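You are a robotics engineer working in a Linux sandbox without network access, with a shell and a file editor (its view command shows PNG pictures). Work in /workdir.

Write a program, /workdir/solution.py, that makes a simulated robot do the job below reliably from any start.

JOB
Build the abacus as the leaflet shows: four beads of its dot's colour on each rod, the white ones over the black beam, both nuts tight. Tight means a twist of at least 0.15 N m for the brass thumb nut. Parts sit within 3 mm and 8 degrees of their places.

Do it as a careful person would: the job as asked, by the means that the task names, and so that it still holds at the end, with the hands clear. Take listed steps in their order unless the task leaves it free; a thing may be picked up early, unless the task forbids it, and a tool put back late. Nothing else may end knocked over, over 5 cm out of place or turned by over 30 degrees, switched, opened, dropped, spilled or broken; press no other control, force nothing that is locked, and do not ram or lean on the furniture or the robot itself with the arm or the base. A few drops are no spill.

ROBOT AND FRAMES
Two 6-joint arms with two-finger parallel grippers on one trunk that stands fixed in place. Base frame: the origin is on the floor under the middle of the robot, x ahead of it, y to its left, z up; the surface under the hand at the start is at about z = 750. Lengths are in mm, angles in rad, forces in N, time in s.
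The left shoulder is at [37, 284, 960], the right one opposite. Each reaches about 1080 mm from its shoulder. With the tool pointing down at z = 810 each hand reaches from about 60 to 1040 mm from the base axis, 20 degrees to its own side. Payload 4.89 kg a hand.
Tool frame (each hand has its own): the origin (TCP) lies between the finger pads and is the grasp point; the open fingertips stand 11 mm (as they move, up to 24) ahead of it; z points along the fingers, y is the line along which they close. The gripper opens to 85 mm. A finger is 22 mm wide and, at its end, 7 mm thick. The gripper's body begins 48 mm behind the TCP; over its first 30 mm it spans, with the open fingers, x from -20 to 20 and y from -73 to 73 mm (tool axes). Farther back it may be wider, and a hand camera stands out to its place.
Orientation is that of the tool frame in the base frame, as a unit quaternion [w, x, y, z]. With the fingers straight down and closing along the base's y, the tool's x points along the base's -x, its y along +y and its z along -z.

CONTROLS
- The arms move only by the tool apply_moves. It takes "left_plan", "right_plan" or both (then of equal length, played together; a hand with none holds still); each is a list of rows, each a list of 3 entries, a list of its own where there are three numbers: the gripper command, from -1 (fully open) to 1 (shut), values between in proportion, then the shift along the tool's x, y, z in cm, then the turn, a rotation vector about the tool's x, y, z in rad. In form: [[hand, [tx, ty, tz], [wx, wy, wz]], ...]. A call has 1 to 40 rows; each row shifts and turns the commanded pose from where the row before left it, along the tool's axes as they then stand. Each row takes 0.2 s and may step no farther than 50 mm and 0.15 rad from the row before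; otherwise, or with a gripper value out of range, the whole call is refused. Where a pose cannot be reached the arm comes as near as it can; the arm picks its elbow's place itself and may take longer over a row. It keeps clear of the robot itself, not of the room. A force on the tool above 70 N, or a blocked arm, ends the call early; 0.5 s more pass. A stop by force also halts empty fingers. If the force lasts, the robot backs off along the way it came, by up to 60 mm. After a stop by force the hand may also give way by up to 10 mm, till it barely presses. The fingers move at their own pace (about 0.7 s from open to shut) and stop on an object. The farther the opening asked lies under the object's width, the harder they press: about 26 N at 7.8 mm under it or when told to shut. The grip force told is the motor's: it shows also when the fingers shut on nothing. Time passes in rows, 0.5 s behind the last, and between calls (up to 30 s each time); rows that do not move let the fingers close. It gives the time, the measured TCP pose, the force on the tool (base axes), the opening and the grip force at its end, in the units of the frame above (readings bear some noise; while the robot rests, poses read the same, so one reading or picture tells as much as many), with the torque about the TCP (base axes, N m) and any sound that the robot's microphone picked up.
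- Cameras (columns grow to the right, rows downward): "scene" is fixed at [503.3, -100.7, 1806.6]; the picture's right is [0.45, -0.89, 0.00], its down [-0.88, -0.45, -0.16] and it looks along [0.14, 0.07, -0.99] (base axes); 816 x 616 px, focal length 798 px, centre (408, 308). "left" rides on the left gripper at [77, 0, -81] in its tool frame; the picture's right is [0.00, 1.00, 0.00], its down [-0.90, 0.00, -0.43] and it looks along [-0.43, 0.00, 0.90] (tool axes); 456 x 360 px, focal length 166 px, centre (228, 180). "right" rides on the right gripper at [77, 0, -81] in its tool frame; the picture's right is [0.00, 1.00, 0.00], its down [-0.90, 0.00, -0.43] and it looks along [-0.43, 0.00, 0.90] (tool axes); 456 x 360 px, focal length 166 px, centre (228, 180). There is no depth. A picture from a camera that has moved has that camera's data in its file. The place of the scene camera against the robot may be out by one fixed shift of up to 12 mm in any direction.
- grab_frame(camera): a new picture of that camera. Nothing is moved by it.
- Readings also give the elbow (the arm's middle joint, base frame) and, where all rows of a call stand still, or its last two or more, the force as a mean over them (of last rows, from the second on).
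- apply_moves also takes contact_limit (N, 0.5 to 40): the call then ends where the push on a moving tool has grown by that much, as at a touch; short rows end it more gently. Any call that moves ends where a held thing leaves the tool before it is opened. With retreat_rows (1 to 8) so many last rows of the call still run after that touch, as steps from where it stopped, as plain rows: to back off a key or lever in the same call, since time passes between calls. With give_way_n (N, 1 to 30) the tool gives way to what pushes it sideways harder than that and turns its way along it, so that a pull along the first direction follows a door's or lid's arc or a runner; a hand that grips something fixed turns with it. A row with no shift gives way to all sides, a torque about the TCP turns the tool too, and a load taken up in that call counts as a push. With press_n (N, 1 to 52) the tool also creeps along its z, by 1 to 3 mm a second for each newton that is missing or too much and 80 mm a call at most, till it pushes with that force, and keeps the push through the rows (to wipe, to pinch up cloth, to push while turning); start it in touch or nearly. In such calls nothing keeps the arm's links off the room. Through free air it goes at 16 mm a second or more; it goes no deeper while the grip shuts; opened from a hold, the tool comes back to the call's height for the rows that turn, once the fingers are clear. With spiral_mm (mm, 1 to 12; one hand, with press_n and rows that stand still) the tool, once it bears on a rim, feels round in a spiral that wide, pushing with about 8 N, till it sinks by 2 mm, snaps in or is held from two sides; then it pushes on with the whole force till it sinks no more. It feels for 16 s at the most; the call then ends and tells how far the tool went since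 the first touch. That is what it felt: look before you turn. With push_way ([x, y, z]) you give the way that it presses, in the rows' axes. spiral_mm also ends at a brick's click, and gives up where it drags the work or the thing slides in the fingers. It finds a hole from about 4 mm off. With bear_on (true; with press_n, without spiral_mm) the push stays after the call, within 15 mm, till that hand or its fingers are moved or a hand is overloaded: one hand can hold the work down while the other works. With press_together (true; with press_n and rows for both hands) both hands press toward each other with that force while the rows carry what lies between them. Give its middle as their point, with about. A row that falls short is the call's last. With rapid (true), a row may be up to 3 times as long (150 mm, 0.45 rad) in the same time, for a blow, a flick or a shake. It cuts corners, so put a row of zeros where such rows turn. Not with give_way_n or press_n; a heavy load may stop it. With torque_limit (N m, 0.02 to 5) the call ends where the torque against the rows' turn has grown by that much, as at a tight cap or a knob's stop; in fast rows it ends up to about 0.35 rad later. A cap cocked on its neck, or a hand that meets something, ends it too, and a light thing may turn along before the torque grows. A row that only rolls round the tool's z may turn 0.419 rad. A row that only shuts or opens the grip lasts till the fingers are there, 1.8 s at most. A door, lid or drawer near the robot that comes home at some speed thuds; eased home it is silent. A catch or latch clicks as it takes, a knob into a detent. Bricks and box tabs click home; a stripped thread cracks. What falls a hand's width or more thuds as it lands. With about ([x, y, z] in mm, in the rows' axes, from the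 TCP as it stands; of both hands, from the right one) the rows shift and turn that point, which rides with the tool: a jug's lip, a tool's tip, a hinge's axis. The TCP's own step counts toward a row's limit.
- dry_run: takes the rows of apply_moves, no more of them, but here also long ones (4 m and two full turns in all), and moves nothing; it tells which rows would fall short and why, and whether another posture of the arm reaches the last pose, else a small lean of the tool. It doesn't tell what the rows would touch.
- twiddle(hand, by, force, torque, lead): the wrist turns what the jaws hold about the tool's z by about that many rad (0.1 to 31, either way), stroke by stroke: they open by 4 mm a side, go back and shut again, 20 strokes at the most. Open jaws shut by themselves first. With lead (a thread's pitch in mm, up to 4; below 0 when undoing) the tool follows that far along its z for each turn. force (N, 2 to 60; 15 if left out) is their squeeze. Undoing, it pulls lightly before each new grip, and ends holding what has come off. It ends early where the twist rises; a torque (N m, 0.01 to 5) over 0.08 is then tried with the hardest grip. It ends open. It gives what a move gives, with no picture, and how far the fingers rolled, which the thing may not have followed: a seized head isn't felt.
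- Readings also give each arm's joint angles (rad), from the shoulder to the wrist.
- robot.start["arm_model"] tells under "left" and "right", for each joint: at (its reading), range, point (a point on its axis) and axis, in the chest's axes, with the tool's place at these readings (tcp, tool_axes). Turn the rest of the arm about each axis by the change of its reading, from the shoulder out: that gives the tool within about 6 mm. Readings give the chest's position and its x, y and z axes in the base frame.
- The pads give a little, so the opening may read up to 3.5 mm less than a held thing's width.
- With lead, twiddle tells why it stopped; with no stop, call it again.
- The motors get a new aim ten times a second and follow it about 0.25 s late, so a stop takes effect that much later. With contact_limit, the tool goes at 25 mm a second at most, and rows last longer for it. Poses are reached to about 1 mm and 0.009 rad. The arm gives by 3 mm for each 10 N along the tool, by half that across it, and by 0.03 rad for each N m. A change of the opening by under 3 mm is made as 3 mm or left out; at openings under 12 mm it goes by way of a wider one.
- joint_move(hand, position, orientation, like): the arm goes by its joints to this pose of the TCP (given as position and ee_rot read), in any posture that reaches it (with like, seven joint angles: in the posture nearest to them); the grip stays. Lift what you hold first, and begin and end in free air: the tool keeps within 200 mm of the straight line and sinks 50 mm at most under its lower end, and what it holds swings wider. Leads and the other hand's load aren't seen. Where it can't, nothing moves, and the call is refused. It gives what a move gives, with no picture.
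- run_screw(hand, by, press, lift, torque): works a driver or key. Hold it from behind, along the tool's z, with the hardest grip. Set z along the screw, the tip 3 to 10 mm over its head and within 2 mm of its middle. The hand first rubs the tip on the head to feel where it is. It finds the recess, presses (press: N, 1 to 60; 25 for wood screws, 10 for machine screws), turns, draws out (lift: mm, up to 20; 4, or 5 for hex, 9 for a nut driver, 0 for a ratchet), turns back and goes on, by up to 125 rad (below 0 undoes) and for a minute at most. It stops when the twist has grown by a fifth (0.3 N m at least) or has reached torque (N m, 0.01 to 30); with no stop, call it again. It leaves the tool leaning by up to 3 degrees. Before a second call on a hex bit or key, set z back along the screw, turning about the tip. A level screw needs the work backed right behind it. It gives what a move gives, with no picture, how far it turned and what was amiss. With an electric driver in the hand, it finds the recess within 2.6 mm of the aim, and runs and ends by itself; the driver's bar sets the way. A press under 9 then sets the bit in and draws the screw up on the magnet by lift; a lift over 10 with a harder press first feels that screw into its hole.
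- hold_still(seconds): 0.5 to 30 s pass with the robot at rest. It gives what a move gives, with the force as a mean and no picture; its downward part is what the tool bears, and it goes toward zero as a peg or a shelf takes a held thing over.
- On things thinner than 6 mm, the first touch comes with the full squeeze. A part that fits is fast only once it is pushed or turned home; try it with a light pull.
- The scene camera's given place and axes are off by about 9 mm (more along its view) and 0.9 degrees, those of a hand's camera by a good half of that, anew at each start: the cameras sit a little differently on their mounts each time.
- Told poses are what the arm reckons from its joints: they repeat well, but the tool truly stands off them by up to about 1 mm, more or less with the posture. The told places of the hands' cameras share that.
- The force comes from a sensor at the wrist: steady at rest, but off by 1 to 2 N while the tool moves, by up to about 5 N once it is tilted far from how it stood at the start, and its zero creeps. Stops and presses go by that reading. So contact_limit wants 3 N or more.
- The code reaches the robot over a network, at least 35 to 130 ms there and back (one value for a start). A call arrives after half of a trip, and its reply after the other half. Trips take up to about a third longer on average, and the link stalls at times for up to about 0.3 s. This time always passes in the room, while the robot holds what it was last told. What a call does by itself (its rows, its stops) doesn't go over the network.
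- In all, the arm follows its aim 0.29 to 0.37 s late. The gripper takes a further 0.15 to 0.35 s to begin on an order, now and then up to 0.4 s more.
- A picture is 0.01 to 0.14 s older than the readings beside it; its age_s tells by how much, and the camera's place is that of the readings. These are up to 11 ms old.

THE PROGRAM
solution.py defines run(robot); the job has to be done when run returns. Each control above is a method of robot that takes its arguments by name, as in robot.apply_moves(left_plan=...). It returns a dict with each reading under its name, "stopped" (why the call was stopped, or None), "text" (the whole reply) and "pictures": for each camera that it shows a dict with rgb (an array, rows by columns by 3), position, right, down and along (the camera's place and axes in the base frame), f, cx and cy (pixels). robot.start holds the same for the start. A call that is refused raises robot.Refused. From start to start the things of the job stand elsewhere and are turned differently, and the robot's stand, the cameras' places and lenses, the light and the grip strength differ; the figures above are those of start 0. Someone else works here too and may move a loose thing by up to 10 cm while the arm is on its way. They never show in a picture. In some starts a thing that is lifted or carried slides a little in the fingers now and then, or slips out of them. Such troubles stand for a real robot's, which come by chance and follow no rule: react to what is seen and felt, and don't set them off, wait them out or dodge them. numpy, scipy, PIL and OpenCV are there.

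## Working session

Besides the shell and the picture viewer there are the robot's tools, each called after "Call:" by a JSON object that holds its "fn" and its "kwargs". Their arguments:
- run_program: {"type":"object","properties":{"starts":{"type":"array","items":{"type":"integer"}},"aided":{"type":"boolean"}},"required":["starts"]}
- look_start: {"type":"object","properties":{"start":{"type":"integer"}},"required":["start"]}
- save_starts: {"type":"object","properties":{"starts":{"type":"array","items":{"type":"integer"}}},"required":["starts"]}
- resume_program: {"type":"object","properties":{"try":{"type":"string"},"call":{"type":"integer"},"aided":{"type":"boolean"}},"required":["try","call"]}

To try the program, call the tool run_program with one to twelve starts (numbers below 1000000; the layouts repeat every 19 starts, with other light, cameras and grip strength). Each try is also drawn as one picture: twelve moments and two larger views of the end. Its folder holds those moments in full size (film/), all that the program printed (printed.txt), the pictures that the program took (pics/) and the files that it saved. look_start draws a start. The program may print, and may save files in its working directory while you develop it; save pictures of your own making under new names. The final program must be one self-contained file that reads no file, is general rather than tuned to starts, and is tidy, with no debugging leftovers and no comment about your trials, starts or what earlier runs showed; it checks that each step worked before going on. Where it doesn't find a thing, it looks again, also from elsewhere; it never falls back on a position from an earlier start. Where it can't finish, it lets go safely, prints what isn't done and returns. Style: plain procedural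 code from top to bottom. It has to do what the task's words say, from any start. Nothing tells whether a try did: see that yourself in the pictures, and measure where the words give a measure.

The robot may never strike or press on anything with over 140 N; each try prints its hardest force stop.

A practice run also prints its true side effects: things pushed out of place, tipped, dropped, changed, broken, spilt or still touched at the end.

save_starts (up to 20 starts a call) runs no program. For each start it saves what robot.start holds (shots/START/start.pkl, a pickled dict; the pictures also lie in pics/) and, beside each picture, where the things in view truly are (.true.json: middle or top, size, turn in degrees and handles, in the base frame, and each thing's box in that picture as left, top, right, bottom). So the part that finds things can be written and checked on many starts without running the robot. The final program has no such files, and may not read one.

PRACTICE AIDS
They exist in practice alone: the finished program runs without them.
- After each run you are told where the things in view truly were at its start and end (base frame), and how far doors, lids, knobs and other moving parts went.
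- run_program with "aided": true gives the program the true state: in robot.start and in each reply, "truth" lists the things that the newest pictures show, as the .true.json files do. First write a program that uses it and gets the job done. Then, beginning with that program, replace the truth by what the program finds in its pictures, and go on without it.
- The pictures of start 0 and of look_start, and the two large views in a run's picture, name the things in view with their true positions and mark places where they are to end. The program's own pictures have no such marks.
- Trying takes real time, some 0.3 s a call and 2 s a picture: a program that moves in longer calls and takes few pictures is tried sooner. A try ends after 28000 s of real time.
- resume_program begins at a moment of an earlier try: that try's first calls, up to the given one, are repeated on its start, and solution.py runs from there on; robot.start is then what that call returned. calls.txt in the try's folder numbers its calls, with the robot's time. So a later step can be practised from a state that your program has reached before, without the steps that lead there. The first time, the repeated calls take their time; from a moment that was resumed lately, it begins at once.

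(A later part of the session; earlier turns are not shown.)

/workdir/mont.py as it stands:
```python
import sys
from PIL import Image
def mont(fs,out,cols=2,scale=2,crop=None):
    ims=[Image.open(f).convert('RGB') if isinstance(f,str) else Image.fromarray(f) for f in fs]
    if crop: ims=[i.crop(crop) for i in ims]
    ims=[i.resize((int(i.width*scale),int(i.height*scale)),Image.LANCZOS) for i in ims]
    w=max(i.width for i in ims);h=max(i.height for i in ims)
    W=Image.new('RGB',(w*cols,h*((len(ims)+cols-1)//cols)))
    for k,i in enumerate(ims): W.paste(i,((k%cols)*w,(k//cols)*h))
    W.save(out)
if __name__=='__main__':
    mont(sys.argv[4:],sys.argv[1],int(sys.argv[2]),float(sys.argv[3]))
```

```bash
cd /workdir && cat src/50_survey* src/55_measure*; cat devwrap.py tr.sh
```

```text
# ---------------------------------------------------------------- the room

def place_on_stand(y, z):
    return chain(state["stand"], (np.array([0.0, y, z]), np.eye(3)))


def fitted_boxes():
    return [(place_on_stand(y, z), *EXTENTS[kind]) for kind, y, z in state["fitted"]]


def stand_boxes():
    """The stand, its plate first, and all that is fitted to it."""
    if state["stand"] is None:
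        return []
    boxes = [((-PLATE[0], -PLATE[1], -PLATE[2]), (PLATE[0], PLATE[1], 0))]
    boxes += [((-2, y - 2, 0), (2, y + 2, ROD_TOP)) for y in RODS]
    for y, (r, top) in itertools.product(POSTS, ((8, SHOULDER), (5.5, POST_TOP), (3, STUD_TOP))):
        boxes.append(((-r, y - r, 0), (r, y + r, top)))
    return [(state["stand"], low, high) for low, high in boxes] + fitted_boxes()


def thing_box(thing):
    return (thing["pose"], *EXTENTS[thing["kind"]])


def leaflet_box():
    """The leaflet leans back, close behind the board."""
    foot = chain(state["board"], (np.array([BOARD[1][0] + 30, 0, 0]), turn([0, 0.5, 0])))
    return foot, (0, -300, -20), (100, 300, 310)


def obstacles(hand, but=None):
    """Boxes round all that a hand has to keep clear of."""
    boxes = [((np.zeros(3), np.eye(3)), (0, -2000, 0), (2000, 2000, TABLE_Z))] + stand_boxes()
    if state["board"] is not None:
        boxes += [(state["board"], low, high) for low, high in (BOARD,) + RESTS]
        boxes.append(leaflet_box())
    boxes += [thing_box(thing) for thing in state["things"] if thing is not but]
    return boxes + [(tool(other(hand)), low, high) for low, high in hand_boxes(gap(other(hand)))]


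def edge_distance(place):
    """How far inside the board's edge a place lies."""
    return np.min(np.array(BOARD[1][:2]) - np.abs(apply(invert(state["board"]), place)[:2]))


def floor_at(place):
    return BOARD_Z if edge_distance(place) > 0 else TABLE_Z


def leaning(yaw, lean):
    """The tool turned by yaw and leaning about its closing line; a lean over 0 lowers the camera."""
    return spin(yaw) @ DOWN @ turn([0, -lean, 0])


def view_from(hand, target, distance, yaw=0.0, lean=0.0, in_open=False):
    """Takes the hand's camera to a view of the target, near the wanted yaw and lean, and looks."""
    boxes, screens = obstacles(hand), stand_boxes() if in_open else []
    turns = itertools.product(np.radians(np.arange(-135, 136, 15)), np.radians(np.arange(0, 51, 10)))
    for a, b in sorted(turns, key=lambda t: np.hypot(t[0] - yaw, 2 * (t[1] - lean))):
        R = leaning(a, b)
        eye = target - distance * R @ unit(np.array([-0.15, 0, 1]))
        pose = (eye - R @ CAMERA, R)
        if not reaches(hand, pose, 5) or screened(eye, target + circle(12, 0), screens).mean() > 0.3:
            continue
        if clearance(arm_points(hand, pose, gap(hand)), boxes) > 25:
            return look(hand) if travel(hand, pose) else None
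    return None


# ---------------------------------------------------------------- the stand and the cameras

def among_parts(view):
    """The view with the fitted parts and the held things marked as hiding what is behind them."""
    held = [(chain(view["tools"][hand], state["held"][hand]["grip"]), *EXTENTS[state["held"][hand]["kind"]])
            for hand in HANDS if state["held"][hand]]
    return dict(view, screens=view["screens"] + fitted_boxes() + held)


def sight_stand(view, low, high):
    """The stand as one picture shows it, whatever the camera's errors are; or None."""
    best, result = 0.35, None
    for guess, colours in spot_stand(view, low, high):
        screens = [(chain(guess, (np.array([0, y, z]), np.eye(3))), *EXTENTS[kind]) for kind, y, z in state["fitted"]]
        pose, share = fit_pose([dict(view, screens=view["screens"] + screens)], guess, SHAPES["stand"],
                               (8, 8, 8, 0.03, 0.03, 0.05), (4, 3, 3, 2, 1.5, 1))
        if share > best and state["colours"] in (None, colours):
            best, result = share, (pose, colours)
    return result


def upright(pose):
    return np.append(pose[0][:2], BOARD_Z + PLATE[2]), spin(heading(pose[1][:, 0]))


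def track_stand(views):
    """Measures the stand again, also where it has been moved; tells whether it was seen."""
    for attempt in range(3):
        if attempt == 2:
            found = sight_stand(views[-1], state["stand"][0][:2] - 220, state["stand"][0][:2] + 220)
            if found is None:
                return False
            state["stand"] = upright(found[0])
        pose, share = fit_pose([among_parts(view) for view in views], upright(state["stand"]), SHAPES["stand"],
                               (8, 8, 0.3, 1e-4, 1e-4, 0.1), ((3, 2, 1.5, 1), (8, 6, 4, 3, 2, 1.5, 1))[attempt % 2])
        if share > 0.45:
            state["stand"] = pose
            return True
    return False


def calibrate(hand):
    """Finds how the hand's camera sits, from pictures of the stand from several sides."""
    views, poses = [], []
    for yaw, lean, distance in ((0, 10, 310), (50, 10, 270), (35, 40, 220), (0, 50, 210), (-35, 40, 220),
                                (-50, 10, 270), (-90, 0, 280), (-20, 30, 250), (20, 30, 250), (90, 0, 280)):
        view = view_from(hand, state["stand"][0], distance, np.radians(yaw), np.radians(lean))
        found = view and sight_stand(view, state["stand"][0][:2] - 190, state["stand"][0][:2] + 190)
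        if not found:
            continue
        if poses and np.linalg.norm(found[0][0] - poses[-1][0]) > 25:
            views, poses = [], []
        views.append(view)
        poses.append(found[0])
        state["stand"] = upright(found[0])
        if len(views) == 7:
            break
    if len(views) < 4:
        return []

    def arrange(x):
        return [(remount(view, x), (state["stand"][0] + x[6:9], spin(x[9]) @ state["stand"][1])) for view in views]

    marks = corners((-30, -90, 0), (30, 90, 60))
    spread = np.array([5, 5, 10, 0.012, 0.012, 0.012, 10, 10, 2, 0.05])
    rough = least_squares(lambda x: np.concatenate(
        [(project(moved, apply(stand, marks)) - project(view, apply(pose, marks))).ravel()
         for (moved, stand), view, pose in zip(arrange(x), views, poses)] + [x / spread]),
        np.zeros(10), loss="soft_l1", x_scale=spread).x
    x, share = fit(lambda x: arrange(rough + x), spread, SHAPES["stand"], (2, 1.5, 1, 1))
    if share < 0.45:
        return []
    pairs = arrange(rough + x)
    state["mounts"][hand] = (rough + x)[:6]
    state["offsets"][hand] += UP * (BOARD_Z + PLATE[2] - pairs[0][1][0][2])
    state["stand"] = upright(pairs[0][1])
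    return [view for view, _ in pairs]


def board_behind(stand):
    """Where the board is to be sought: the stand is set out at the middle of its far half."""
    return chain(stand, (np.array([-60.0, 0, -PLATE[2]]), np.eye(3)))


def calibrate_scene(view):
    """Corrects the scene camera by the stand and the board, which the hands have measured."""
    found = sight_stand(view, state["stand"][0][:2] - 120, state["stand"][0][:2] + 120)
    if found is None:
        return
    start = np.append((state["stand"][0] - found[0][0]) @ view["pose"][1], np.zeros(3))
    shape = SHAPES["stand"] + [piece(apply(chain(invert(state["stand"]), state["board"]), corners(*BOARD)))]
    pivot = apply(invert(view["pose"]), state["stand"][0])

    def mount(x):
        return start + np.append(x[:3] + pivot - turn(x[3:]) @ pivot, x[3:])

    x, share = fit(lambda x: [(remount(view, mount(x)), state["stand"])], (3, 3, 12, 0.01, 0.01, 0.015),
                   shape, (5, 4, 3, 2, 1.5, 1))
    state["mounts"]["scene"] = mount(x) if share > 0.3 else start


def find_stand():
    """The stand from the scene picture, else from the hands' pictures of the table."""
    for hand in HANDS:
        park(hand)
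    found = sight_stand(look("scene"), (400, -500), (1150, 500))
    for hand, x, y in itertools.product(HANDS, (600, 800), (250, 0)):
        if found is None:
            park(other(hand))
            target = np.array([x, y * side(hand), BOARD_Z])
            view = view_from(hand, target, 380)
            found = view and sight_stand(view, target[:2] - 300, target[:2] + 300)
    if not found:
        raise GiveUp("the stand is nowhere to be seen")
    state["stand"], state["colours"] = upright(found[0]), found[1]


def get_bearings():
    """Finds the stand and the board, and how all three cameras sit."""
    find_stand()
    state["board"] = board_behind(state["stand"])
    first, views = state["board"], []
    for hand in HANDS:
        for attempt in range(3):
            taken = calibrate(hand)
            if taken:
                break
            find_stand()
        else:
            raise GiveUp("the %s hand's camera does not make out the stand" % hand)
        views += [dict(view, screens=view["screens"] + stand_boxes()) for view in taken]
        park(hand)
    state["board"] = max((fit_pose(views, guess, SHAPES["board"], (30, 30, 0.05, 1e-4, 1e-4, 0.05), (8, 6, 4, 3, 2, 1))
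                          for guess in (board_behind(state["stand"]), first)), key=lambda result: result[1])[0]
    calibrate_scene(look("scene"))


# ---------------------------------------------------------------- the loose things

def at_height(view, place, z):
    """The point at height z on the camera's ray through a place."""
    eye = view["pose"][0]
    return eye + (place - eye) * (z - eye[2]) / (place[2] - eye[2])


def colour_at(view, place):
    red, yellow, _ = np.median(tones_at(view, place + np.vstack([circle(5, 5), circle(8, 3)])), 0)
    if red + yellow < -0.55:
        return "blue"
    if red > 0.55 and red > yellow:
        return "red"
    if yellow > 0.55:
        return "yellow"
    return "white" if max(abs(red), abs(yellow)) < 0.35 else None


def hole_depth(view, pose, z):
    """How much darker than its rim a face is about its middle; 0 where it is turned away."""
    if unit(apply(invert(pose), view["pose"][0]))[2] * np.sign(z) < 0.35:
        return 0.0
    middle = np.vstack([circle(r, z) for r in (0.5, 1.5, 2.5, 3.5)])
    return np.median(tones_at(view, apply(pose, circle(6.5, z)))[:, 2]) - tones_at(view, apply(pose, middle))[:, 2].min()


def measure_round(views, kind, place, quickly=False):
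    """The pose of a bead or nut that the last view shows about there, and how well it fits."""
    shape, (low, high) = SHAPES[kind], EXTENTS[kind]
    rests = [(-low[2], np.eye(3))] + [(high[2], DOWN)] * (kind == "nut")
    results = []
    for floor, (lift, R) in itertools.product((BOARD_Z, TABLE_Z), rests):
        start = at_height(views[-1], place, floor + lift)
        if floor == BOARD_Z and edge_distance(start) > -12 or floor == TABLE_Z and edge_distance(start) < 0:
            pose, share = fit_pose(views, (start, R), shape, (4, 4, 0.3, 0.01, 0.01, 1e-4), (4, 3, 2, 1.5, 1))
            results.append((share + (0.06 if quickly or len(views) > 1 else 0.12) * R[2, 2], pose))
    if not results or not quickly and (max(share for share, _ in results) < 0.66 or abs(edge_distance(place)) < 22):
        tries = []
        for tilt, count in ((0.35, 6), (0.75, 8), (1.15, 10), (np.pi / 2, 12)):
            for way in np.arange(count) * 2 * np.pi / count:
                start = (at_height(views[-1], place, floor_at(place) + 12), spin(way) @ turn([0, tilt, 0]))
                tries.append(fit_pose(views, start, shape, (4, 4, 3, 0.15, 0.15, 0.15), (3, 2, 1.5))[::-1])
        for _, start in sorted(tries, key=lambda result: -result[0])[:5]:
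            results.append(fit_pose(views, start, shape, (3, 3, 2, 0.2, 0.2, 0.2), (2, 1.5, 1, 1))[::-1])
    share, (p, R) = max(results, key=lambda result: result[0])
    axis = -R[:, 2] if kind == "bead" and R[2, 2] < 0 else R[:, 2]
    return (p, swing(UP, axis)), share


def identify(views, place, quickly=False):
    """The bead or nut about there: its kind, colour and pose, and how sure that is."""
    view, colour = views[-1], colour_at(views[-1], place)
    options = []
    for kind in ("bead", "nut") if colour == "yellow" else ("bead",):
        pose, share = measure_round(views, kind, place, quickly)
        hole = np.clip(max(hole_depth(view, pose, z) for z in ((8, -8) if kind == "bead" else (5.5,))) - 0.3, 0, 0.5)
        options.append({"kind": kind, "colour": colour if kind == "bead" else None, "pose": pose,
                        "sure": share + (0.2 * hole - 0.06 if kind == "bead" else -0.4 * hole)})
    return max(options, key=lambda thing: thing["sure"])


def measure_bar(views, kind, pose, alongs=(0,)):
    """The bar that lies about there, as a thing."""
    shape, tries = SHAPES[kind], []
    for along, roll in itertools.product(alongs, (0, -0.4, 0.4) if len(alongs) > 1 else np.linspace(-0.4, 0.4, 7)):
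        start = chain(pose, (np.array([0, along, 0]), turn([0, roll, 0])))
        tries.append(fit_pose(views, start, shape, (6, 6, 5, 0.1, 0.1, 0.1), (6, 4, 3, 2))[::-1])
    results = [fit_pose(views, start, shape, (4, 4, 4, 0.2, 0.2, 0.2), (3, 2, 1.5, 1))
               for _, start in sorted(tries, key=lambda result: -result[0])[:3]]
    pose, share = max(results, key=lambda result: result[1] - (result[0][1][2, 2] < 0.75))
    return {"kind": kind, "colour": None, "pose": pose, "sure": share - 0.3 * (pose[1][2, 2] < 0.75)}


def loose_things(view, low, high):
    """What a picture shows lying between two corners."""
    view, found = dict(view, screens=view["screens"] + stand_boxes()[1:] + [leaflet_box()]), []
    for kind in BARS:
        if all(fitted[0] != kind for fitted in state["fitted"]):
            bars = [(score, measure_bar([view], kind, pose, range(-27, 28, 9)))
                    for score, pose in spot_bars(view, low, high, kind)]
            bars = [dict(bar, sure=bar["sure"] + score) for score, bar in bars if bar["sure"] > 0.45]
            found += sorted(bars, key=lambda bar: -bar["sure"])[:1]
    taken = stand_boxes()[:1] + [thing_box(bar) for bar in found if bar["sure"] > 0.8]
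    for score, place in spot_round(view, low, high):
        if clearance(place[None], taken) > 3 and not screened(view["pose"][0], place[None], taken[:1])[0]:
            thing = identify([view], place, quickly=True)
            thing["sure"] += 0.5 * min(score, 0.6) * (thing["colour"] != "white") + 0.15 * (thing["colour"] == "white")
            if thing["sure"] > 0.5 and (thing["colour"] or thing["kind"] == "nut"):
                thing["sure"] += min(edge_distance(place) + 70, 0) / 200
                found.append(thing)
    return found


def survey():
    """Lists the loose things anew from the scene picture, with both hands out of the way."""
    for hand in HANDS:
        park(hand)
    view = look("scene")
    if not track_stand([view]):
        find_stand()
    middle = state["board"][0][:2]
    state["things"] = loose_things(view, middle - (250, 520), middle + (200, 520))


def search(wanted):
    """Goes over the table with the hands' cameras till a wanted thing shows up."""
    for x, y in ((-90, 130), (-90, 380), (110, 380), (110, 130), (110, -130), (110, -380), (-90, -380), (-90, -130)):
        target = apply(state["board"], (x, y, 0))
        hand = "left" if y > 0 else "right"
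        park(other(hand))
        view = view_from(hand, target, 300, 0.6 * np.sign(y) * (x > 0))
        for thing in loose_things(view, target[:2] - 170, target[:2] + 170) if view else []:
            if wanted(thing):
                forget(thing["pose"][0], 12)
                state["things"].append(thing)
        if any(map(wanted, state["things"])):
            return


def forget(place, reach):
    state["things"] = [thing for thing in state["things"] if np.linalg.norm(thing["pose"][0] - place) > reach]


def remeasure(thing, views):
    """Measures a listed thing in pictures from close by; tells whether it is there."""
    views = [dict(view, screens=view["screens"] + stand_boxes()[1:]) for view in views]
    place = thing["pose"][0]
    if thing["kind"] in BARS:
        found = measure_bar(views, thing["kind"], thing["pose"], range(-45, 46, 9) if len(views) == 1 else (0,))
    else:
        found = identify(views, place)
        if found["sure"] < 0.6:
            spots = spot_round(views[-1], place[:2] - 45, place[:2] + 45)
            others = [identify(views, spot) for _, spot in spots if np.linalg.norm((spot - place)[:2]) < 18]
            found = max([found] + others, key=lambda option: option["sure"])
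    if found["sure"] < (0.45 if thing["kind"] in BARS else 0.36):
        return False
    thing.update(found, sure=thing["sure"])
    return True




# development only: logs each picture with the readings beside it, traces the steps
import pickle as _pk, time as _time, sys as _sys, os as _os
np.set_printoptions(suppress=True,precision=2,linewidth=200)
_N=[0,0]; _T0=_time.time(); _DEPTH=[0]
def _note(*a):
    with open('trace.txt','a') as f: print('%6.0f c%d p%d'%(state['now']['time'],_N[1],_N[0]-1),' '*_DEPTH[0],*a,file=f)
def _snap(): return _pk.loads(_pk.dumps({k:x for k,x in state.items() if k not in('robot','now')}))
class _Proxy:
    def __init__(s,r): s._r=r; s.start=r.start; s.Refused=r.Refused
    def __getattr__(s,name):
        def call(**kw):
            h=kw.get('hand') or ('left' if 'left_plan' in kw else 'right'); goal=tool(h)
            r=getattr(s._r,name)(**kw); _N[1]+=1
            if name=='apply_moves' and not r['stopped'] and 'press_n' not in kw:
                for row in kw[h+'_plan']: goal=chain(goal,(np.array(row[1])*10,turn(row[2])))
                miss=np.array(r[h+'_position'])+state['offsets'][h]-goal[0]
                if np.linalg.norm(miss)>2.5: _note('! short',_sys._getframe(3).f_code.co_name,h,miss,'goal',goal[0],np.degrees(lean_and_yaw(h,goal)),'stretch %.0f roll %.2f'%posture(h,goal)[:2],r['text'][:0],r[h+'_wrist_force'])
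            if name=='grab_frame':
                c=kw['camera']; d=dict(r['pictures'][c]); d['cam']=c; d['tag']=_sys._getframe(2).f_code.co_name+'<'+_sys._getframe(3).f_code.co_name
                d['read']={k:x for k,x in state['now'].items() if k not in('pictures','arm_model','text','truth')}
                d['truth']=r.get('truth'); d['state']=_snap(); d['call']=_N[1]
                with open('log.pkl','ab') as f: _pk.dump(d,f)
                _N[0]+=1
            elif r.get('stopped') or r.get('heard') or name!='apply_moves' or 'press_n' in kw:
                h=kw.get('hand') or ('left' if 'left_plan' in kw else 'right')
                _note('!',name,_sys._getframe(3).f_code.co_name,str(r.get('stopped')).split('; the comm')[0].replace('the force on the tool changed by as much as was asked','touch'),r.get('heard'),r[h+'_position'],'F',r[h+'_wrist_force'],'M',r[h+'_wrist_torque'],'gap',r[h+'_finger_gap'],r.get('fingers rolled',''))
            return r
        return call
def _short(x):
    if isinstance(x,dict):
        if 'kind' in x: return '%s/%s@%s t%.0f s%.2f'%(x['kind'],x['colour'],np.round(x['pose'][0],1),np.degrees(angle_between(x['pose'][1][:,2],UP)),x['sure'])
        return 'view'
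    if isinstance(x,(list,tuple)) and x and isinstance(x[0],dict): return '%dviews'%len(x)
    if isinstance(x,tuple) and len(x)==2 and isinstance(x[1],np.ndarray): return str(np.round(x[0],1))
    if isinstance(x,float): return '%.2f'%x
    if callable(x): return ''
    return str(x)[:70].replace('\n','')
_SH=[0,None]
_fit=fit
def fit(*a,**k):
    r=_fit(*a,**k); _SH[:]=r[1],r[0]; return r
def _trace(name,enter=False,extra=None):
    f=globals()[name]
    def g(*a,**k):
        if enter: _note(name+'>',*map(_short,a))
        if name in('add','bring_stand_near'):
            with open('snaps.pkl','ab') as o: _pk.dump((_N[1],name,a,_snap()),o)
        _DEPTH[0]+=enter
        try: r=f(*a,**k)
        finally: _DEPTH[0]-=enter
        _note(name,'=',_short(r),extra(*a) if extra else '')
        return r
    globals()[name]=g
def _g(h):
    d=state['held'][h]
    return 'none' if d is None else '%s %s lean %.1f roll %.1f gap %.1f'%(h,d['grip'][0],np.degrees(lean_of(d['grip'])),np.degrees(np.arcsin(d['grip'][1][1,2])),gap(h))
_trace('add',True,lambda *a:'real %.0f'%(_time.time()-_T0))
_trace('take',True,lambda *a:' '.join(_g(h)+' R'+str(np.degrees(lean_and_yaw(h,tool(h))).round()) for h in HANDS if state['held'][h]))
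for _n in('lay_down','bring_stand_near','hold_post','screw_on','search','start_nut'): _trace(_n,True)
_trace('survey',False,lambda:' '.join('%s%.2f'%((t['colour'] or t['kind'])[:2],t['sure']) for t in state['things']))
_trace('remeasure',False,lambda t,v:_short(t)+' last %.2f'%_SH[0])
_trace('measure_grip',False,lambda h,v:_g(h)+' sh %.2f'%_SH[0])
_trace('track_stand',False,lambda v:'%s %.4f sh %.2f'%(state['stand'][0],heading(state['stand'][1][:,0]),_SH[0]))
_trace('sits',False,lambda v,p:'sh %.2f %s'%(_SH[0],_SH[1][:3]))
_trace('line_up',False,lambda h,p,o:'err %s'%(apply(invert(place_on_stand(p[1],HOVER[p[0]])),chain(tool(h),state['held'][h]['grip'])[0])))
_trace('plan_grasp',False) if 0 else None
_trace('calibrate',False,lambda h:'%s %s'%(state['mounts'][h][:3],np.degrees(state['mounts'][h][3:])))
_run=run
def run(robot):
    _run(_Proxy(robot))
    print('real',round(_time.time()-_T0))
#!/bin/sh
# tr.sh run from-pattern count : compact trace
f=runs/$1/trace.txt
n=$(grep -n -- "$2" $f | sed -n "${4:-1}p" | cut -d: -f1)
tail -n +$n $f | grep -v "! short travel\|let_go None thud\|add = None" | sed 's/apply_moves //; s/ = True//; s/\/None//; s/  */ /g; s/\[ /[/g; s/ M \[.*\] gap/ gap/' | head -$3 | cut -c1-170
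```

```bash
cd /workdir && cat src/20_pictures* src/30_outline*; cat dev.py ed.py v.py; ls runs
```

```text
# ---------------------------------------------------------------- pictures

def make_view(picture, offset, mount):
    """A picture with its camera; offset corrects the arm's reading, mount the camera's seat."""
    axes = np.array([picture["right"], picture["down"], picture["along"]], float).T
    left, _, right = np.linalg.svd(axes)
    rgb = np.asarray(picture["rgb"], np.float32)
    view = {"told": (picture["position"] + offset, left @ right), "f": picture["f"],
            "centre": np.array([picture["cx"], picture["cy"]]) - 0.5,
            "rgb": rgb, "light": 255 * (rgb / 255) ** 2.2}
    return remount(view, mount)


def remount(view, mount):
    return dict(view, pose=chain(view["told"], (mount[:3], turn(mount[3:6]))))


def project(view, points):
    local = (np.asarray(points, float) - view["pose"][0]) @ view["pose"][1]
    return local[..., :2] / np.maximum(local[..., 2:], 1.0) * view["f"] + view["centre"]


def in_frame(view, pixels, margin=3):
    height, width = view["rgb"].shape[:2]
    return np.all((pixels > margin) & (pixels < (width - 1 - margin, height - 1 - margin)), -1)


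def sample(image, pixels, kind=cv2.INTER_LINEAR):
    pixels = np.clip(pixels, -10, 2000).astype(np.float32)
    return cv2.remap(image, pixels[..., 0], pixels[..., 1], kind, borderMode=cv2.BORDER_REPLICATE)


def screened(eye, points, boxes):
    """Which points are hidden from the eye by any of the boxes (pose, low, high)."""
    hidden = np.zeros(points.shape[:-1], bool)
    for pose, low, high in boxes:
        start = (eye - pose[0]) @ pose[1]
        way = (points - eye) @ pose[1]
        way = np.where(np.abs(way) < 1e-6, 1e-6, way)
        a, b = (np.array(low) - start) / way, (np.array(high) - start) / way
        enter, leave = np.minimum(a, b).max(-1), np.maximum(a, b).min(-1)
        hidden |= (enter < leave) & (enter < 1) & (leave > 0)
    return hidden


def seen(view, points):
    return in_frame(view, project(view, points)) & ~screened(view["pose"][0], points, view["screens"])


def tones(rgb):
    """Redness, yellowness and brightness as logarithms, which shade only shifts."""
    log = np.log(np.maximum(rgb, 0) + 10.0)
    return np.stack([log[..., 0] - log[..., 1], log[..., 1] - log[..., 2], log.mean(-1)], -1)


def tones_at(view, points):
    return tones(sample(view["rgb"], project(view, points)[None])[0])


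def plan_view(view, low, high, z, step):
    """The picture laid onto the level z: its grid of places, tones and what is in sight."""
    x, y = np.meshgrid(np.arange(low[0], high[0], step), np.arange(low[1], high[1], step), indexing="ij")
    grid = np.stack([x, y, np.full(x.shape, float(z))], -1)
    return grid, tones(sample(view["rgb"], project(view, grid))), seen(view, grid)


def patch_mean(image, step, inside):
    """The mean round each pixel over the patch where inside(x, y) holds."""
    reach = int(125 / step)
    x, y = np.mgrid[-reach:reach + 1, -reach:reach + 1] * step
    kernel = inside(x, y).astype(np.float32)
    cut = reach - int(np.abs(np.argwhere(kernel) - reach).max())
    kernel = kernel[cut:len(kernel) - cut, cut:len(kernel) - cut]
    return cv2.filter2D(image.astype(np.float32), -1, kernel / kernel.sum(), borderType=cv2.BORDER_REPLICATE)


def ring(inner, outer, sector=None):
    def inside(x, y):
        r = np.hypot(x, y)
        wedge = sector is None or np.abs(wrap(np.arctan2(y, x) - sector)) <= np.pi / 8
        return (r >= inner) & (r <= outer) & wedge
    return inside


def peaks(score, size, least, count):
    found = np.argwhere((score == maximum_filter(score, size)) & (score > least))
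    return sorted(map(tuple, found), key=lambda at: -score[at])[:count]


# ---------------------------------------------------------------- finding things roughly

def spot_stand(view, low, high):
    """Rows of three dots on reddish wood, best first: (the stand's pose, its rods' colours)."""
    grid, tone, sight = plan_view(view, low, high, BOARD_Z + PLATE[2], 1.0)
    rim = patch_mean(tone, 1.0, ring(8.5, 10.5))
    d = patch_mean(tone, 1.0, ring(0, 5)) - rim
    scores = {"red": np.minimum(d[..., 0], d[..., 2] + 0.2), "yellow": np.minimum(d[..., 1], d[..., 2]),
              "blue": -(d[..., 0] + d[..., 1]) / 2}
    spots = [[(name, grid[at], min(scores[name][at], 0.5))
              for at in peaks(scores[name] * sight * (rim[..., 0] > 0.05), 9, 0.06, 25)] for name in COLOURS]
    wood = [[x, y, 0] for x in (-12, 0, 25) for y in (-68, -22, 22, 68)]
    found = []
    for a, b in itertools.product(spots[0], spots[1]):
        if np.linalg.norm(a[1] - b[1]) > np.ptp(RODS) + 8:
            continue
        for c in spots[2]:
            for row in ((a, b, c), (b, a, c), (a, c, b)):
                names, places, values = zip(*row)
                way = places[2] - places[0]
                if abs(np.linalg.norm(way) - np.ptp(RODS)) > 7 or np.linalg.norm(places[0] + way / 2 - places[1]) > 3:
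                    continue
                for sign in (1, -1):
                    R = spin(heading(sign * way) - np.pi / 2)
                    pose = (np.mean(places, 0) - R[:, 0] * DOT_X, R)
                    redness = np.median(tones_at(view, apply(pose, wood))[:, 0])
                    found.append((sum(values) * np.clip(redness, 0.02, 0.4), pose, names[::sign]))
    return [(pose, names) for _, pose, names in sorted(found, key=lambda spot: -spot[0])[:6]]


def spot_round(view, low, high):
    """Spots of a bead's size that differ from what is round them, best first: (score, place)."""
    step, found = 1.5, []
    grid, tone, sight = plan_view(view, low, high, BOARD_Z + 8, step)
    a, b, bright = tone[..., 0], tone[..., 1], tone[..., 2]
    sectors = np.arange(8) * np.pi / 4
    for hue in (a - 0.5 * np.maximum(b - 0.5, 0), -(a + b) / 1.5, b, 0.7 * (bright - (a + 2 * b) / 3)):
        inner = np.sort([patch_mean(hue, step, ring(3, 10, s)) for s in sectors], 0)
        outer = np.sort([patch_mean(hue, step, ring(17, 22, s)) for s in sectors], 0)
        score = (inner[1:5].mean(0) - outer[4:7].mean(0)) * sight
        for i, j in peaks(score, 15, 0.14, 30):
            near = np.s_[max(i - 5, 0):i + 6, max(j - 5, 0):j + 6]
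            found.append((score[i, j], grid[near][score[near] > 0.8 * score[i, j]].mean(0)))
    best = []
    for score, place in sorted(found, key=lambda spot: -spot[0]):
        if all(np.linalg.norm(place - kept) > 17 for _, kept in best):
            best.append((score, place))
    return best


def spot_bars(view, low, high, kind):
    """Strips of a bar's size and colour, best first: (score, pose)."""
    step, found = 3.0, []
    tone = tones(view["rgb"])
    hue = tone[..., 0] - 0.3 * tone[..., 2] if kind == "top bar" else -0.5 * tone[..., 2] - tone[..., 0]
    middle = np.append((np.array(low) + high) / 2, BOARD_Z + 10)
    reach = np.linalg.norm(np.array(high) - low) / 2 + BAR[1] + 30
    square = np.stack(np.meshgrid(*[np.arange(-reach, reach, step)] * 2, [0.0], indexing="ij"), -1)[:, :, 0]
    for yaw in np.radians(np.arange(-90, 90, 4)):
        grid = apply((middle, spin(yaw)), square)
        patches = cv2.blur(sample(hue, project(view, grid)), (7, 5))
        ridge = patches - np.maximum(np.roll(patches, 7, 0), np.roll(patches, -7, 0))
        parts = np.sort([np.roll(ridge, k, 1) for k in range(-31, 32, 7)], 0)
        beyond = np.maximum(np.roll(ridge, 39, 1), 0) + np.maximum(np.roll(ridge, -39, 1), 0)
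        score = (parts.mean(0) + parts[2]) / 2 - 0.1 * beyond
        score *= np.all((grid[..., :2] > low) & (grid[..., :2] < high), -1)
        found += [(score[at], (grid[at], spin(yaw))) for at in peaks(score, 11, 0.06, 3)]
    best = []
    for score, pose in sorted(found, key=lambda spot: -spot[0]):
        if seen(view, pose[0][None])[0] and all(np.linalg.norm(pose[0] - kept[0]) > 35 for _, kept in best):
            best.append((score, pose))
    return best[:3]


# ---------------------------------------------------------------- measuring by outlines

def piece(points, face=0, above=-999.0, behind=False, dark=False, weight=1.0):
    """A convex piece of a shape. With face it is a flat mark seen from that side of z only;
    with behind it counts only where it stands out from the shape's first piece."""
    return {"points": points, "face": face, "above": above, "behind": behind, "dark": dark, "weight": weight}


def bead_shape():
    pieces = [piece(lathe(BEAD_PROFILE))]
    for face in (1, -1):
        pieces.append(piece(circle(3.4, 8 * face), face, dark=True, weight=2.0))
        pieces.append(piece(circle(8.5, 8 * face), face, weight=0.5))
    return pieces


def nut_shape():
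    return [piece(lathe(NUT_HEAD)), piece(circle(*NUT_HEAD[-1]), 1), piece(lathe(NUT_COLLAR), behind=True),
            piece(circle(*NUT_COLLAR[0]), -1, weight=0.5), piece(circle(3.0, NUT_COLLAR[0][1]), -1, dark=True)]


def bar_shape(post_hole):
    pieces = [piece(corners(-np.array(BAR), BAR))]
    holes = [(y, 2.75) for y in RODS] + [(y, post_hole) for y in POSTS]
    for face, (y, r) in itertools.product((1, -1), holes):
        pieces.append(piece(circle(r, BAR[2] * face, 0, y), face, weight=2.0))
    return pieces


def stand_shape():
    pieces = [piece(corners((-PLATE[0], -PLATE[1], -PLATE[2]), (PLATE[0], PLATE[1], -0.5)))]
    for y in RODS:
        pieces.append(piece(circle(DOT_R, 0, DOT_X, y), 1, weight=2.0))
        pieces.append(piece(lathe(((2, 0), (2, ROD_TOP - 2), (1, ROD_TOP)), 0, y), above=30, weight=0.5))
    for y in POSTS:
        for r, low, high in ((8, 0, SHOULDER), (5.5, SHOULDER, POST_TOP), (3, POST_TOP, STUD_TOP)):
            pieces.append(piece(lathe(((r, low), (r, high)), 0, y), above=low + 6))
    return pieces


SHAPES = {"bead": bead_shape(), "beam": bar_shape(6.0), "top bar": bar_shape(3.5), "stand": stand_shape(),
          "nut": nut_shape(), "board": [piece(corners(*BOARD))]}


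def outline(view, pose, shape):
    """Points of the shape's outline that are in sight, with normals, weights and darkness."""
    eye, border = apply(invert(pose), view["pose"][0]), None
    found = [(np.zeros((0, 3)), np.zeros((0, 2)), np.zeros(0), np.zeros(0, bool))]
    for part in shape:
        points = part["points"]
        depth = (apply(pose, points) - view["pose"][0]) @ view["pose"][1][:, 2]
        if depth.min() < 15 or (part["face"] and part["face"] * unit(eye - points.mean(0))[2] < 0.25):
            continue
        pixels = project(view, apply(pose, points))
        a = cv2.convexHull(pixels.astype(np.float32), returnPoints=False)[:, 0]
        b = np.roll(a, -1)
        sides = pixels[b] - pixels[a]
        lengths = np.linalg.norm(sides, axis=1) + 1e-9
        ends = np.cumsum(lengths)
        count = int(np.clip(ends[-1] / 1.5, 12, 400))
        along = (np.arange(count) + 0.5) * ends[-1] / count
        k = np.searchsorted(ends, along)
        t = 1 - (ends[k] - along) / lengths[k]
        t = t / depth[b[k]] / ((1 - t) / depth[a[k]] + t / depth[b[k]])
        local = points[a[k]] + (points[b[k]] - points[a[k]]) * t[:, None]
        normals = np.stack([sides[k, 1], -sides[k, 0]], 1) / lengths[k, None]
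        keep = (local[:, 2] > part["above"]) & seen(view, apply(pose, local))
        if part is shape[0]:
            border = (pixels[a[k]], normals)
        elif part["behind"] and border:
            keep &= np.sum((project(view, apply(pose, local))[:, None] - border[0]) * border[1], 2).max(1) > 0.7
        found.append((local[keep], normals[keep], np.full(keep.sum(), part["weight"]),
                      np.full(keep.sum(), part["dark"])))
    return [np.concatenate(column) for column in zip(*found)]


def edges(view, pixels, normals, dark, reach):
    """How far along each normal the nearest clear edge lies, and how clear it is (0 to 1)."""
    taps = np.arange(-reach - 1.25, reach + 1.3, 0.25)
    lines = pixels[:, None] + normals[:, None] * taps[None, :, None]
    offsets, rows = taps[3:-3], np.arange(len(pixels))

    def slope(image):
        values = sample(image, lines, cv2.INTER_CUBIC)
        change = values[:, 6:] - values[:, :-6]
        return np.linalg.norm(change, axis=2) * (~dark[:, None] | (change.sum(2) > 0))

    strength, fine = slope(view["rgb"]), slope(view["light"])
    k = np.argmax(strength * np.exp(-0.5 * (offsets / reach) ** 2), 1)
    clear = np.clip((strength[rows, k] - 6) / 25, 0, 1)
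    for _ in range(3):
        k = np.clip(k, 1, len(offsets) - 2)
        k = k - 1 + np.argmax([fine[rows, k - 1], fine[rows, k], fine[rows, k + 1]], 0)
    clear *= (k > 0) & (k < len(offsets) - 1)
    k = np.clip(k, 1, len(offsets) - 2)
    a, b, c = fine[rows, k - 1], fine[rows, k], fine[rows, k + 1]
    return offsets[k] + 0.25 * np.clip(0.5 * (a - c) / np.minimum(a - 2 * b + c, -1e-6), -1, 1), clear


def fit(arrange, spread, shape, reaches=(3, 2, 1.5, 1)):
    """Fits a shape to pictures. arrange(x) gives pairs of a view and the shape's pose in it;
    x is zero within about spread. Gives x and the share of the outline that met an edge."""
    spread = np.asarray(spread, float)
    x = np.zeros(len(spread))
    for reach in reaches:
        matches, weights, clears = [], [], []
        for index, (view, pose) in enumerate(arrange(x)):
            local, normals, weight, dark = outline(view, pose, shape)
            if len(local):
                pixels = project(view, apply(pose, local))
                offsets, clear = edges(view, pixels, normals, dark, reach)
                matches.append((index, local, normals, pixels + normals * offsets[:, None]))
                weights.append(weight)
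                clears.append(clear)
        if sum(map(len, weights)) < 20:
            return x, 0.0
        weight, clear = np.concatenate(weights), np.concatenate(clears)

        def misses(values):
            pairs = arrange(values)
            return np.concatenate([np.sum((project(pairs[i][0], apply(pairs[i][1], local)) - goal) * normals, 1)
                                   for i, local, normals, goal in matches])

        miss = misses(x)
        slopes = np.stack([(misses(x + 1e-3 * step) - miss) * 1e3 for step in np.diag(spread)], 1)
        step = np.zeros(len(x))
        for scale in np.geomspace(reach, 0.3 * reach, 6):
            trust = weight * clear / (1 + ((miss + slopes @ step) / scale) ** 2)
            step = -np.linalg.solve(slopes.T @ (slopes * trust[:, None]) + np.eye(len(x)),
                                    slopes.T @ (trust * miss) + x / spread)
        x = x + step * spread
    share = np.average(clear * np.exp(-0.5 * ((miss + slopes @ step) / 0.5) ** 2), weights=weight)
    return x, share


def nudged(pose, x):
    return pose[0] + x[:3], turn(x[3:6]) @ pose[1]


def fit_pose(views, pose, shape, spread, reaches=(3, 2, 1.5, 1)):
    """The pose that fits best near the given one; spread is for its shifts and turns."""
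    x, share = fit(lambda x: [(view, nudged(pose, x)) for view in views], spread, shape, reaches)
    return nudged(pose, x), share


import pickle,json,time,glob,sys
_src=''.join(open(f).read() for f in sorted(glob.glob('/workdir/src/[0-9]*.py')))
open('/workdir/tmp/all.py','w').write(_src)
exec(compile(_src,'/workdir/tmp/all.py','exec'))
from mont import mont
np.set_printoptions(suppress=True,precision=2,linewidth=200)
def load(run):
    L=[]
    with open(glob.glob(f'/workdir/runs/{run}/log.pkl')[-1],'rb') as f:
        try:
            while 1: L.append(pickle.load(f))
        except EOFError: pass
    return L
def logview(d,st=None):
    state.update(st or d['state']); state['now']=d['read']
    state.setdefault('discords',{h:[] for h in HANDS}); state['discords']={h:list(x) for h,x in state['discords'].items()}
    class R:
        def grab_frame(self,camera): return {'pictures':{camera:d}}
    state['robot']=R()
    return look(d['cam'])
def draw(v,items,k=3,at=None,size=None,mask=False,text=None):
    im=cv2.resize(v['rgb'].astype(np.uint8),None,fx=k,fy=k,interpolation=cv2.INTER_CUBIC)
    if mask:
        h,w=im.shape[:2]; u=np.stack(np.meshgrid((np.arange(w)+.5)/k-.5,(np.arange(h)+.5)/k-.5),-1)
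        d=np.concatenate([(u-v['centre'])/v['f'],np.ones((h,w,1))],-1)@v['pose'][1].T
        m=screened(v['pose'][0],v['pose'][0]+d*400,v['screens']); im[m,2]=np.minimum(im[m,2].astype(int)+90,255)
    for pose,shape in items:
        l=outline(v,pose,shape)[0]
        for q in project(v,apply(pose,l)): cv2.circle(im,tuple(np.round((q+.5)*k-.5).astype(int).tolist()),1 if k>6 else 0,(0,255,0),-1)
    if at is not None:
        h,w=v['rgb'].shape[:2]; c=np.clip(project(v,at),size,(w-size[0],h-size[1])).astype(int)
        im=im[(c[1]-size[1])*k:(c[1]+size[1])*k,(c[0]-size[0])*k:(c[0]+size[0])*k].copy()
    if text: cv2.putText(im,text,(3,14),0,.5,(255,0,255),1)
    return im
STARTS=[0,1,2,3,4,5,7,8,9,11,13,15]
def layout(s):
    L=load(('009' if s in(9,15) else '010')+f'_start{s}'); st=L[-1]['state']
    T=[t for t in json.load(open(f'/workdir/shots/{s}/pics/000_scene.true.json'))['things']]
    return L,st,T
import glob
def sub(old,new,count=1):
    hits=[p for p in sorted(glob.glob('/workdir/src/[0-9]*.py')) if old in open(p).read()]
    assert len(hits)==1,(len(hits),old[:80])
    s=open(hits[0]).read(); assert count==0 or s.count(old)==count,(s.count(old),old[:80])
    open(hits[0],'w').write(s.replace(old,new))
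def fn(name,new):
    "replaces a whole top-level function"
    import re
    for p in sorted(glob.glob('/workdir/src/[0-9]*.py')):
        s=open(p).read(); m=re.search(r'^def %s\(.*?(?=\n\n\n|\n\n\Z|\n\Z)'%name,s,re.S|re.M)
        if m:
            end=m.end()
            if not new.strip(): end=min(end+3,len(s))
            open(p,'w').write(s[:m.start()]+new.strip('\n')+s[end:]); return
    raise Exception(name)
# usage: v.py run k i j ... : draws pictures with the state's outlines
from dev import *
L=load(sys.argv[1]); k=int(sys.argv[2]); ims=[]
for i in map(int,sys.argv[3:]):
    d=L[i]; v=logview(d); items=[]
    if state['stand'] is not None: items.append((state['stand'],SHAPES['stand']))
    for h in HANDS:
        if state['held'][h]: items.append((chain(tool(h),state['held'][h]['grip']),SHAPES[state['held'][h]['kind']]))
    items+=[(t['pose'],SHAPES[t['kind']]) for t in state['things']]
    im=draw(v,items if k>1 else [],k,text='%d %s'%(i,d['tag']))
    if d['cam']=='scene': im=cv2.resize(im,(456*k,360*k),interpolation=cv2.INTER_AREA)
    ims.append(im)
n=min(len(ims),4//k)
while len(ims)%n: ims.append(ims[0]*0)
cv2.imwrite('tmp/a.png',np.vstack([np.hstack(ims[i:i+n]) for i in range(0,len(ims),n)])[...,::-1])
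002_start0
003_start0
004_start0
005_start0
006_start0
007_start0
007_start2
008_start0
009_start15
009_start9
010_start0
010_start1
010_start11
010_start13
010_start2
010_start3
010_start4
010_start5
010_start7
010_start8
011_start0
011_start6
011_start9
012_start0
012_start1
012_start11
012_start15
012_start2
012_start3
012_start4
012_start5
012_start7
012_start9
```

```bash
cd /workdir && for s in 1 5 11 15; do echo "=== $s"; cat runs/012_start$s/printed.txt | tail -3; ./tr.sh 012_start$s "add> ('nut" 32 2; done
```

```text
=== 1
Not done: the nut could not be fitted. Parts fitted: 18 of 19.
real 1884
 1090 c550 p104 add> ('nut', 88.0, 146.0)
 1090 c550 p104 take> nut@[623.2 -103.6 760. ] t0 s0.78 ('nut', 88.0, 146.0)
 1096 c553 p105 track_stand [816.13 -100.68 777. ] -0.0782 sh 0.86
 1096 c553 p105 remeasure nut@[623.4 -103.8 761.3] t49 s0.78 last 0.62
 1100 c555 p106 remeasure nut@[623.1 -103.8 763.2] t50 s0.78 last 0.48
 1116 c562 p106 take = right right [0.12 0. 16.93] lean -25.2 roll 0.0 gap 24.3 R[-3. -25. -0.]
 1116 c563 p107 measure_grip right [-3.59 -0.01 20.34] lean 1.2 roll -0.1 gap 24.3 sh 0.54
 1116 c563 p107 lay_down> right
 1124 c567 p107 lay_down = None 
 1124 c567 p107 take> nut@[678.2 -110.1 769.4] t0 s2.00 ('nut', 88.0, 146.0)
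 1128 c570 p108 track_stand [816.08 -100.64 776.96] -0.0801 sh 0.83
 1128 c570 p108 remeasure nut@[679.6 -110.8 769. ] t0 s2.00 last 0.45
 1130 c572 p109 remeasure nut@[679.3 -110.8 768.9] t0 s2.00 last 0.40
 1143 c579 p109 take = right right [0.4 0. 17.12] lean -0.1 roll 0.0 gap 24.0 R[-0. 0. 0.]
 1143 c580 p110 measure_grip right [0.41 0.09 17.07] lean -0.2 roll -0.0 gap 24.0 sh 0.82
 1143 c580 p110 lay_down> right
 1150 c584 p110 lay_down = None 
 1150 c584 p110 take> nut@[679.1 -109.9 769.7] t0 s2.00 ('nut', 88.0, 146.0)
 1154 c587 p111 track_stand [816.08 -100.68 776.97] -0.0787 sh 0.82
 1154 c587 p111 remeasure nut@[679.2 -110.2 769. ] t0 s2.00 last 0.40
 1156 c589 p112 remeasure nut@[679. -110.2 769. ] t0 s2.00 last 0.35
 1167 c595 p112 take = right right [-0.33 0. 18.3 ] lean -0.1 roll 0.0 gap 24.0 R[-0. -0. -0.]
 1167 c596 p113 measure_grip right [-0.08 0.22 18.48] lean 0.0 roll 0.0 gap 24.0 sh 0.86
 1167 c596 p113 lay_down> right
 1175 c600 p113 lay_down = None 
 1175 c600 p113 take> nut@[678.2 -109.9 769.3] t0 s2.00 ('nut', 88.0, 146.0)
 1178 c603 p114 track_stand [816.05 -100.63 777. ] -0.0781 sh 0.83
 1178 c603 p114 remeasure nut@[678.6 -110.3 769. ] t0 s2.00 last 0.44
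 1181 c605 p115 remeasure nut@[678.4 -110. 769. ] t0 s2.00 last 0.36
 1194 c613 p115 take = right right [0.53 0. 17.78] lean -0.3 roll 0.0 gap 24.0 R[-0. 0. 0.]
 1194 c614 p116 measure_grip right [0.74 -0.16 17.89] lean -0.6 roll -0.0 gap 24.0 sh 0.85
 1194 c614 p116 lay_down> right
=== 5
Not done: the nut could not be fitted. Parts fitted: 18 of 19.
real 1843
 1016 c501 p100 add> ('nut', 88.0, 146.0)
 1016 c501 p100 take> nut@[623.6 -262.2 760. ] t0 s0.90 ('nut', 88.0, 146.0)
 1022 c504 p101 remeasure nut@[624.6 -260.8 761.8] t49 s0.90 last 0.62
 1025 c506 p102 remeasure nut@[624.6 -260.9 762.3] t49 s0.90 last 0.68
 1037 c512 p102 take = right right [-0.06 0. 17.45] lean -25.1 roll 0.0 gap 24.1 R[1. -24. 0.]
 1037 c513 p103 measure_grip right [2.36 0.04 14.61] lean -28.0 roll 0.2 gap 24.1 sh 0.49
 1037 c513 p103 lay_down> right
 1046 c517 p103 lay_down = None 
 1046 c517 p103 take> nut@[678.7 -171.6 774.4] t0 s2.00 ('nut', 88.0, 146.0)
 1050 c520 p104 remeasure nut@[679.9 -172. 769. ] t0 s2.00 last 0.54
 1052 c522 p105 remeasure nut@[679.8 -171.9 769. ] t0 s2.00 last 0.45
 1064 c529 p105 take = right right [0.26 0. 17.25] lean 0.1 roll 0.0 gap 24.1 R[0. -0. 0.]
 1064 c530 p106 measure_grip right [0.15 0.28 17.11] lean -0.1 roll 0.1 gap 24.1 sh 0.80
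 1064 c530 p106 lay_down> right
 1072 c534 p106 lay_down = None 
 1072 c534 p106 take> nut@[679.7 -170. 769.6] t0 s2.00 ('nut', 88.0, 146.0)
 1075 c537 p107 remeasure nut@[679.3 -170.6 769. ] t0 s2.00 last 0.53
 1078 c539 p108 remeasure nut@[679.4 -170.3 769.1] t0 s2.00 last 0.35
 1088 c545 p108 take = right right [-1.7 0. 16.57] lean 0.1 roll 0.0 gap 24.1 R[-0. -0. -0.]
 1088 c546 p109 measure_grip right [-1.99 0.08 16.3 ] lean -0.1 roll 0.1 gap 24.1 sh 0.83
 1088 c546 p109 lay_down> right
 1096 c550 p109 lay_down = None 
 1096 c550 p109 take> nut@[679.3 -170.8 769.4] t0 s2.00 ('nut', 88.0, 146.0)
 1099 c553 p110 remeasure nut@[679.8 -170.9 769. ] t0 s2.00 last 0.55
 1101 c555 p111 remeasure nut@[679.9 -170.8 769. ] t0 s2.00 last 0.40
 1112 c561 p111 take = right right [1.05 0. 17.2 ] lean 0.1 roll 0.0 gap 24.1 R[-0. -0. 0.]
 1112 c562 p112 measure_grip right [0.96 0.1 17.19] lean 0.3 roll 0.0 gap 24.1 sh 0.80
 1112 c562 p112 lay_down> right
 1119 c566 p112 lay_down = None 
 1119 c566 p112 take> nut@[678.8 -170.5 768.8] t0 s2.00 ('nut', 88.0, 146.0)
 1123 c569 p113 remeasure nut@[679.2 -170.6 769. ] t0 s2.00 last 0.54
 1125 c571 p114 remeasure nut@[679.2 -170.5 769. ] t0 s2.00 last 0.43
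=== 11
Not done: the nut could not be fitted. Parts fitted: 17 of 19.
real 1335
=== 15
Not done: the nut could not be fitted. Parts fitted: 18 of 19.
real 2035
 1024 c492 p98 add> ('nut', 88.0, 146.0)
 1028 c494 p99 track_stand [810.81 -20.31 777.03] 0.0085 sh 0.81
 1028 c494 p99 survey = None re0.33 nu0.51 ye0.73 wh0.10 wh0.22 wh0.30 wh0.19 wh0.25
 1028 c494 p99 search> 
 1061 c511 p107 search = None 
 1061 c511 p107 take> nut@[890.4 393.5 760. ] t0 s0.51 ('nut', 88.0, 146.0)
 1072 c515 p108 remeasure nut@[886.6 389.1 762.1] t65 s0.51 last 0.34
 1077 c517 p109 remeasure = False nut@[886.6 389.1 762.1] t65 s0.51 last 0.28
 1077 c517 p109 take = None 
 1084 c519 p110 track_stand [810.82 -20.32 777.02] 0.0086 sh 0.81
 1084 c519 p110 survey = None re0.36 nu0.53 ye0.73 wh0.09 wh0.22 wh0.30 wh0.18 wh0.27
 1084 c520 p111 track_stand [810.81 -20.33 777.02] 0.0084 sh 0.82
 1084 c520 p111 survey = None re0.35 nu0.53 ye0.74 wh0.11 wh0.27 wh0.32 wh0.19 wh0.27
 1084 c520 p111 take> nut@[890.3 393.5 760. ] t0 s0.53 ('nut', 88.0, 146.0)
 1094 c523 p112 remeasure nut@[887.8 389.6 760. ] t0 s0.53 last 0.34
 1097 c525 p113 remeasure = False nut@[887.8 389.6 760. ] t0 s0.53 last 0.25
 1097 c525 p113 take = None 
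 1106 c527 p114 track_stand [810.82 -20.31 777.02] 0.0085 sh 0.81
 1106 c527 p114 survey = None re0.34 nu0.53 ye0.73 wh0.10 wh0.22 wh0.30 wh0.18 wh0.26
 1106 c528 p115 track_stand [810.81 -20.34 777.02] 0.0085 sh 0.82
 1106 c528 p115 survey = None re0.35 nu0.53 ye0.74 wh0.08 wh0.26 wh0.30 wh0.27
 1106 c528 p115 search> 
 1140 c545 p123 search = None 
 1144 c547 p124 track_stand [810.82 -20.34 777.03] 0.0084 sh 0.81
 1144 c547 p124 survey = None re0.36 nu0.52 ye0.72 wh0.09 wh0.19 wh0.31 wh0.17 wh0.27
 1144 c547 p124 search> 
 1176 c564 p132 search = None 
 1180 c566 p133 track_stand [810.82 -20.31 777.03] 0.0083 sh 0.81
 1180 c566 p133 survey = None re0.36 nu0.52 ye0.72 wh0.09 wh0.27 wh0.31 wh0.27
 1180 c567 p134 track_stand [810.83 -20.31 777.02] 0.0086 sh 0.81
 1180 c567 p134 survey = None re0.34 nu0.53 ye0.72 wh0.09 wh0.22 wh0.30 wh0.21 wh0.27
 1180 c567 p134 search> tail: invalid number of lines: ‘+’
```

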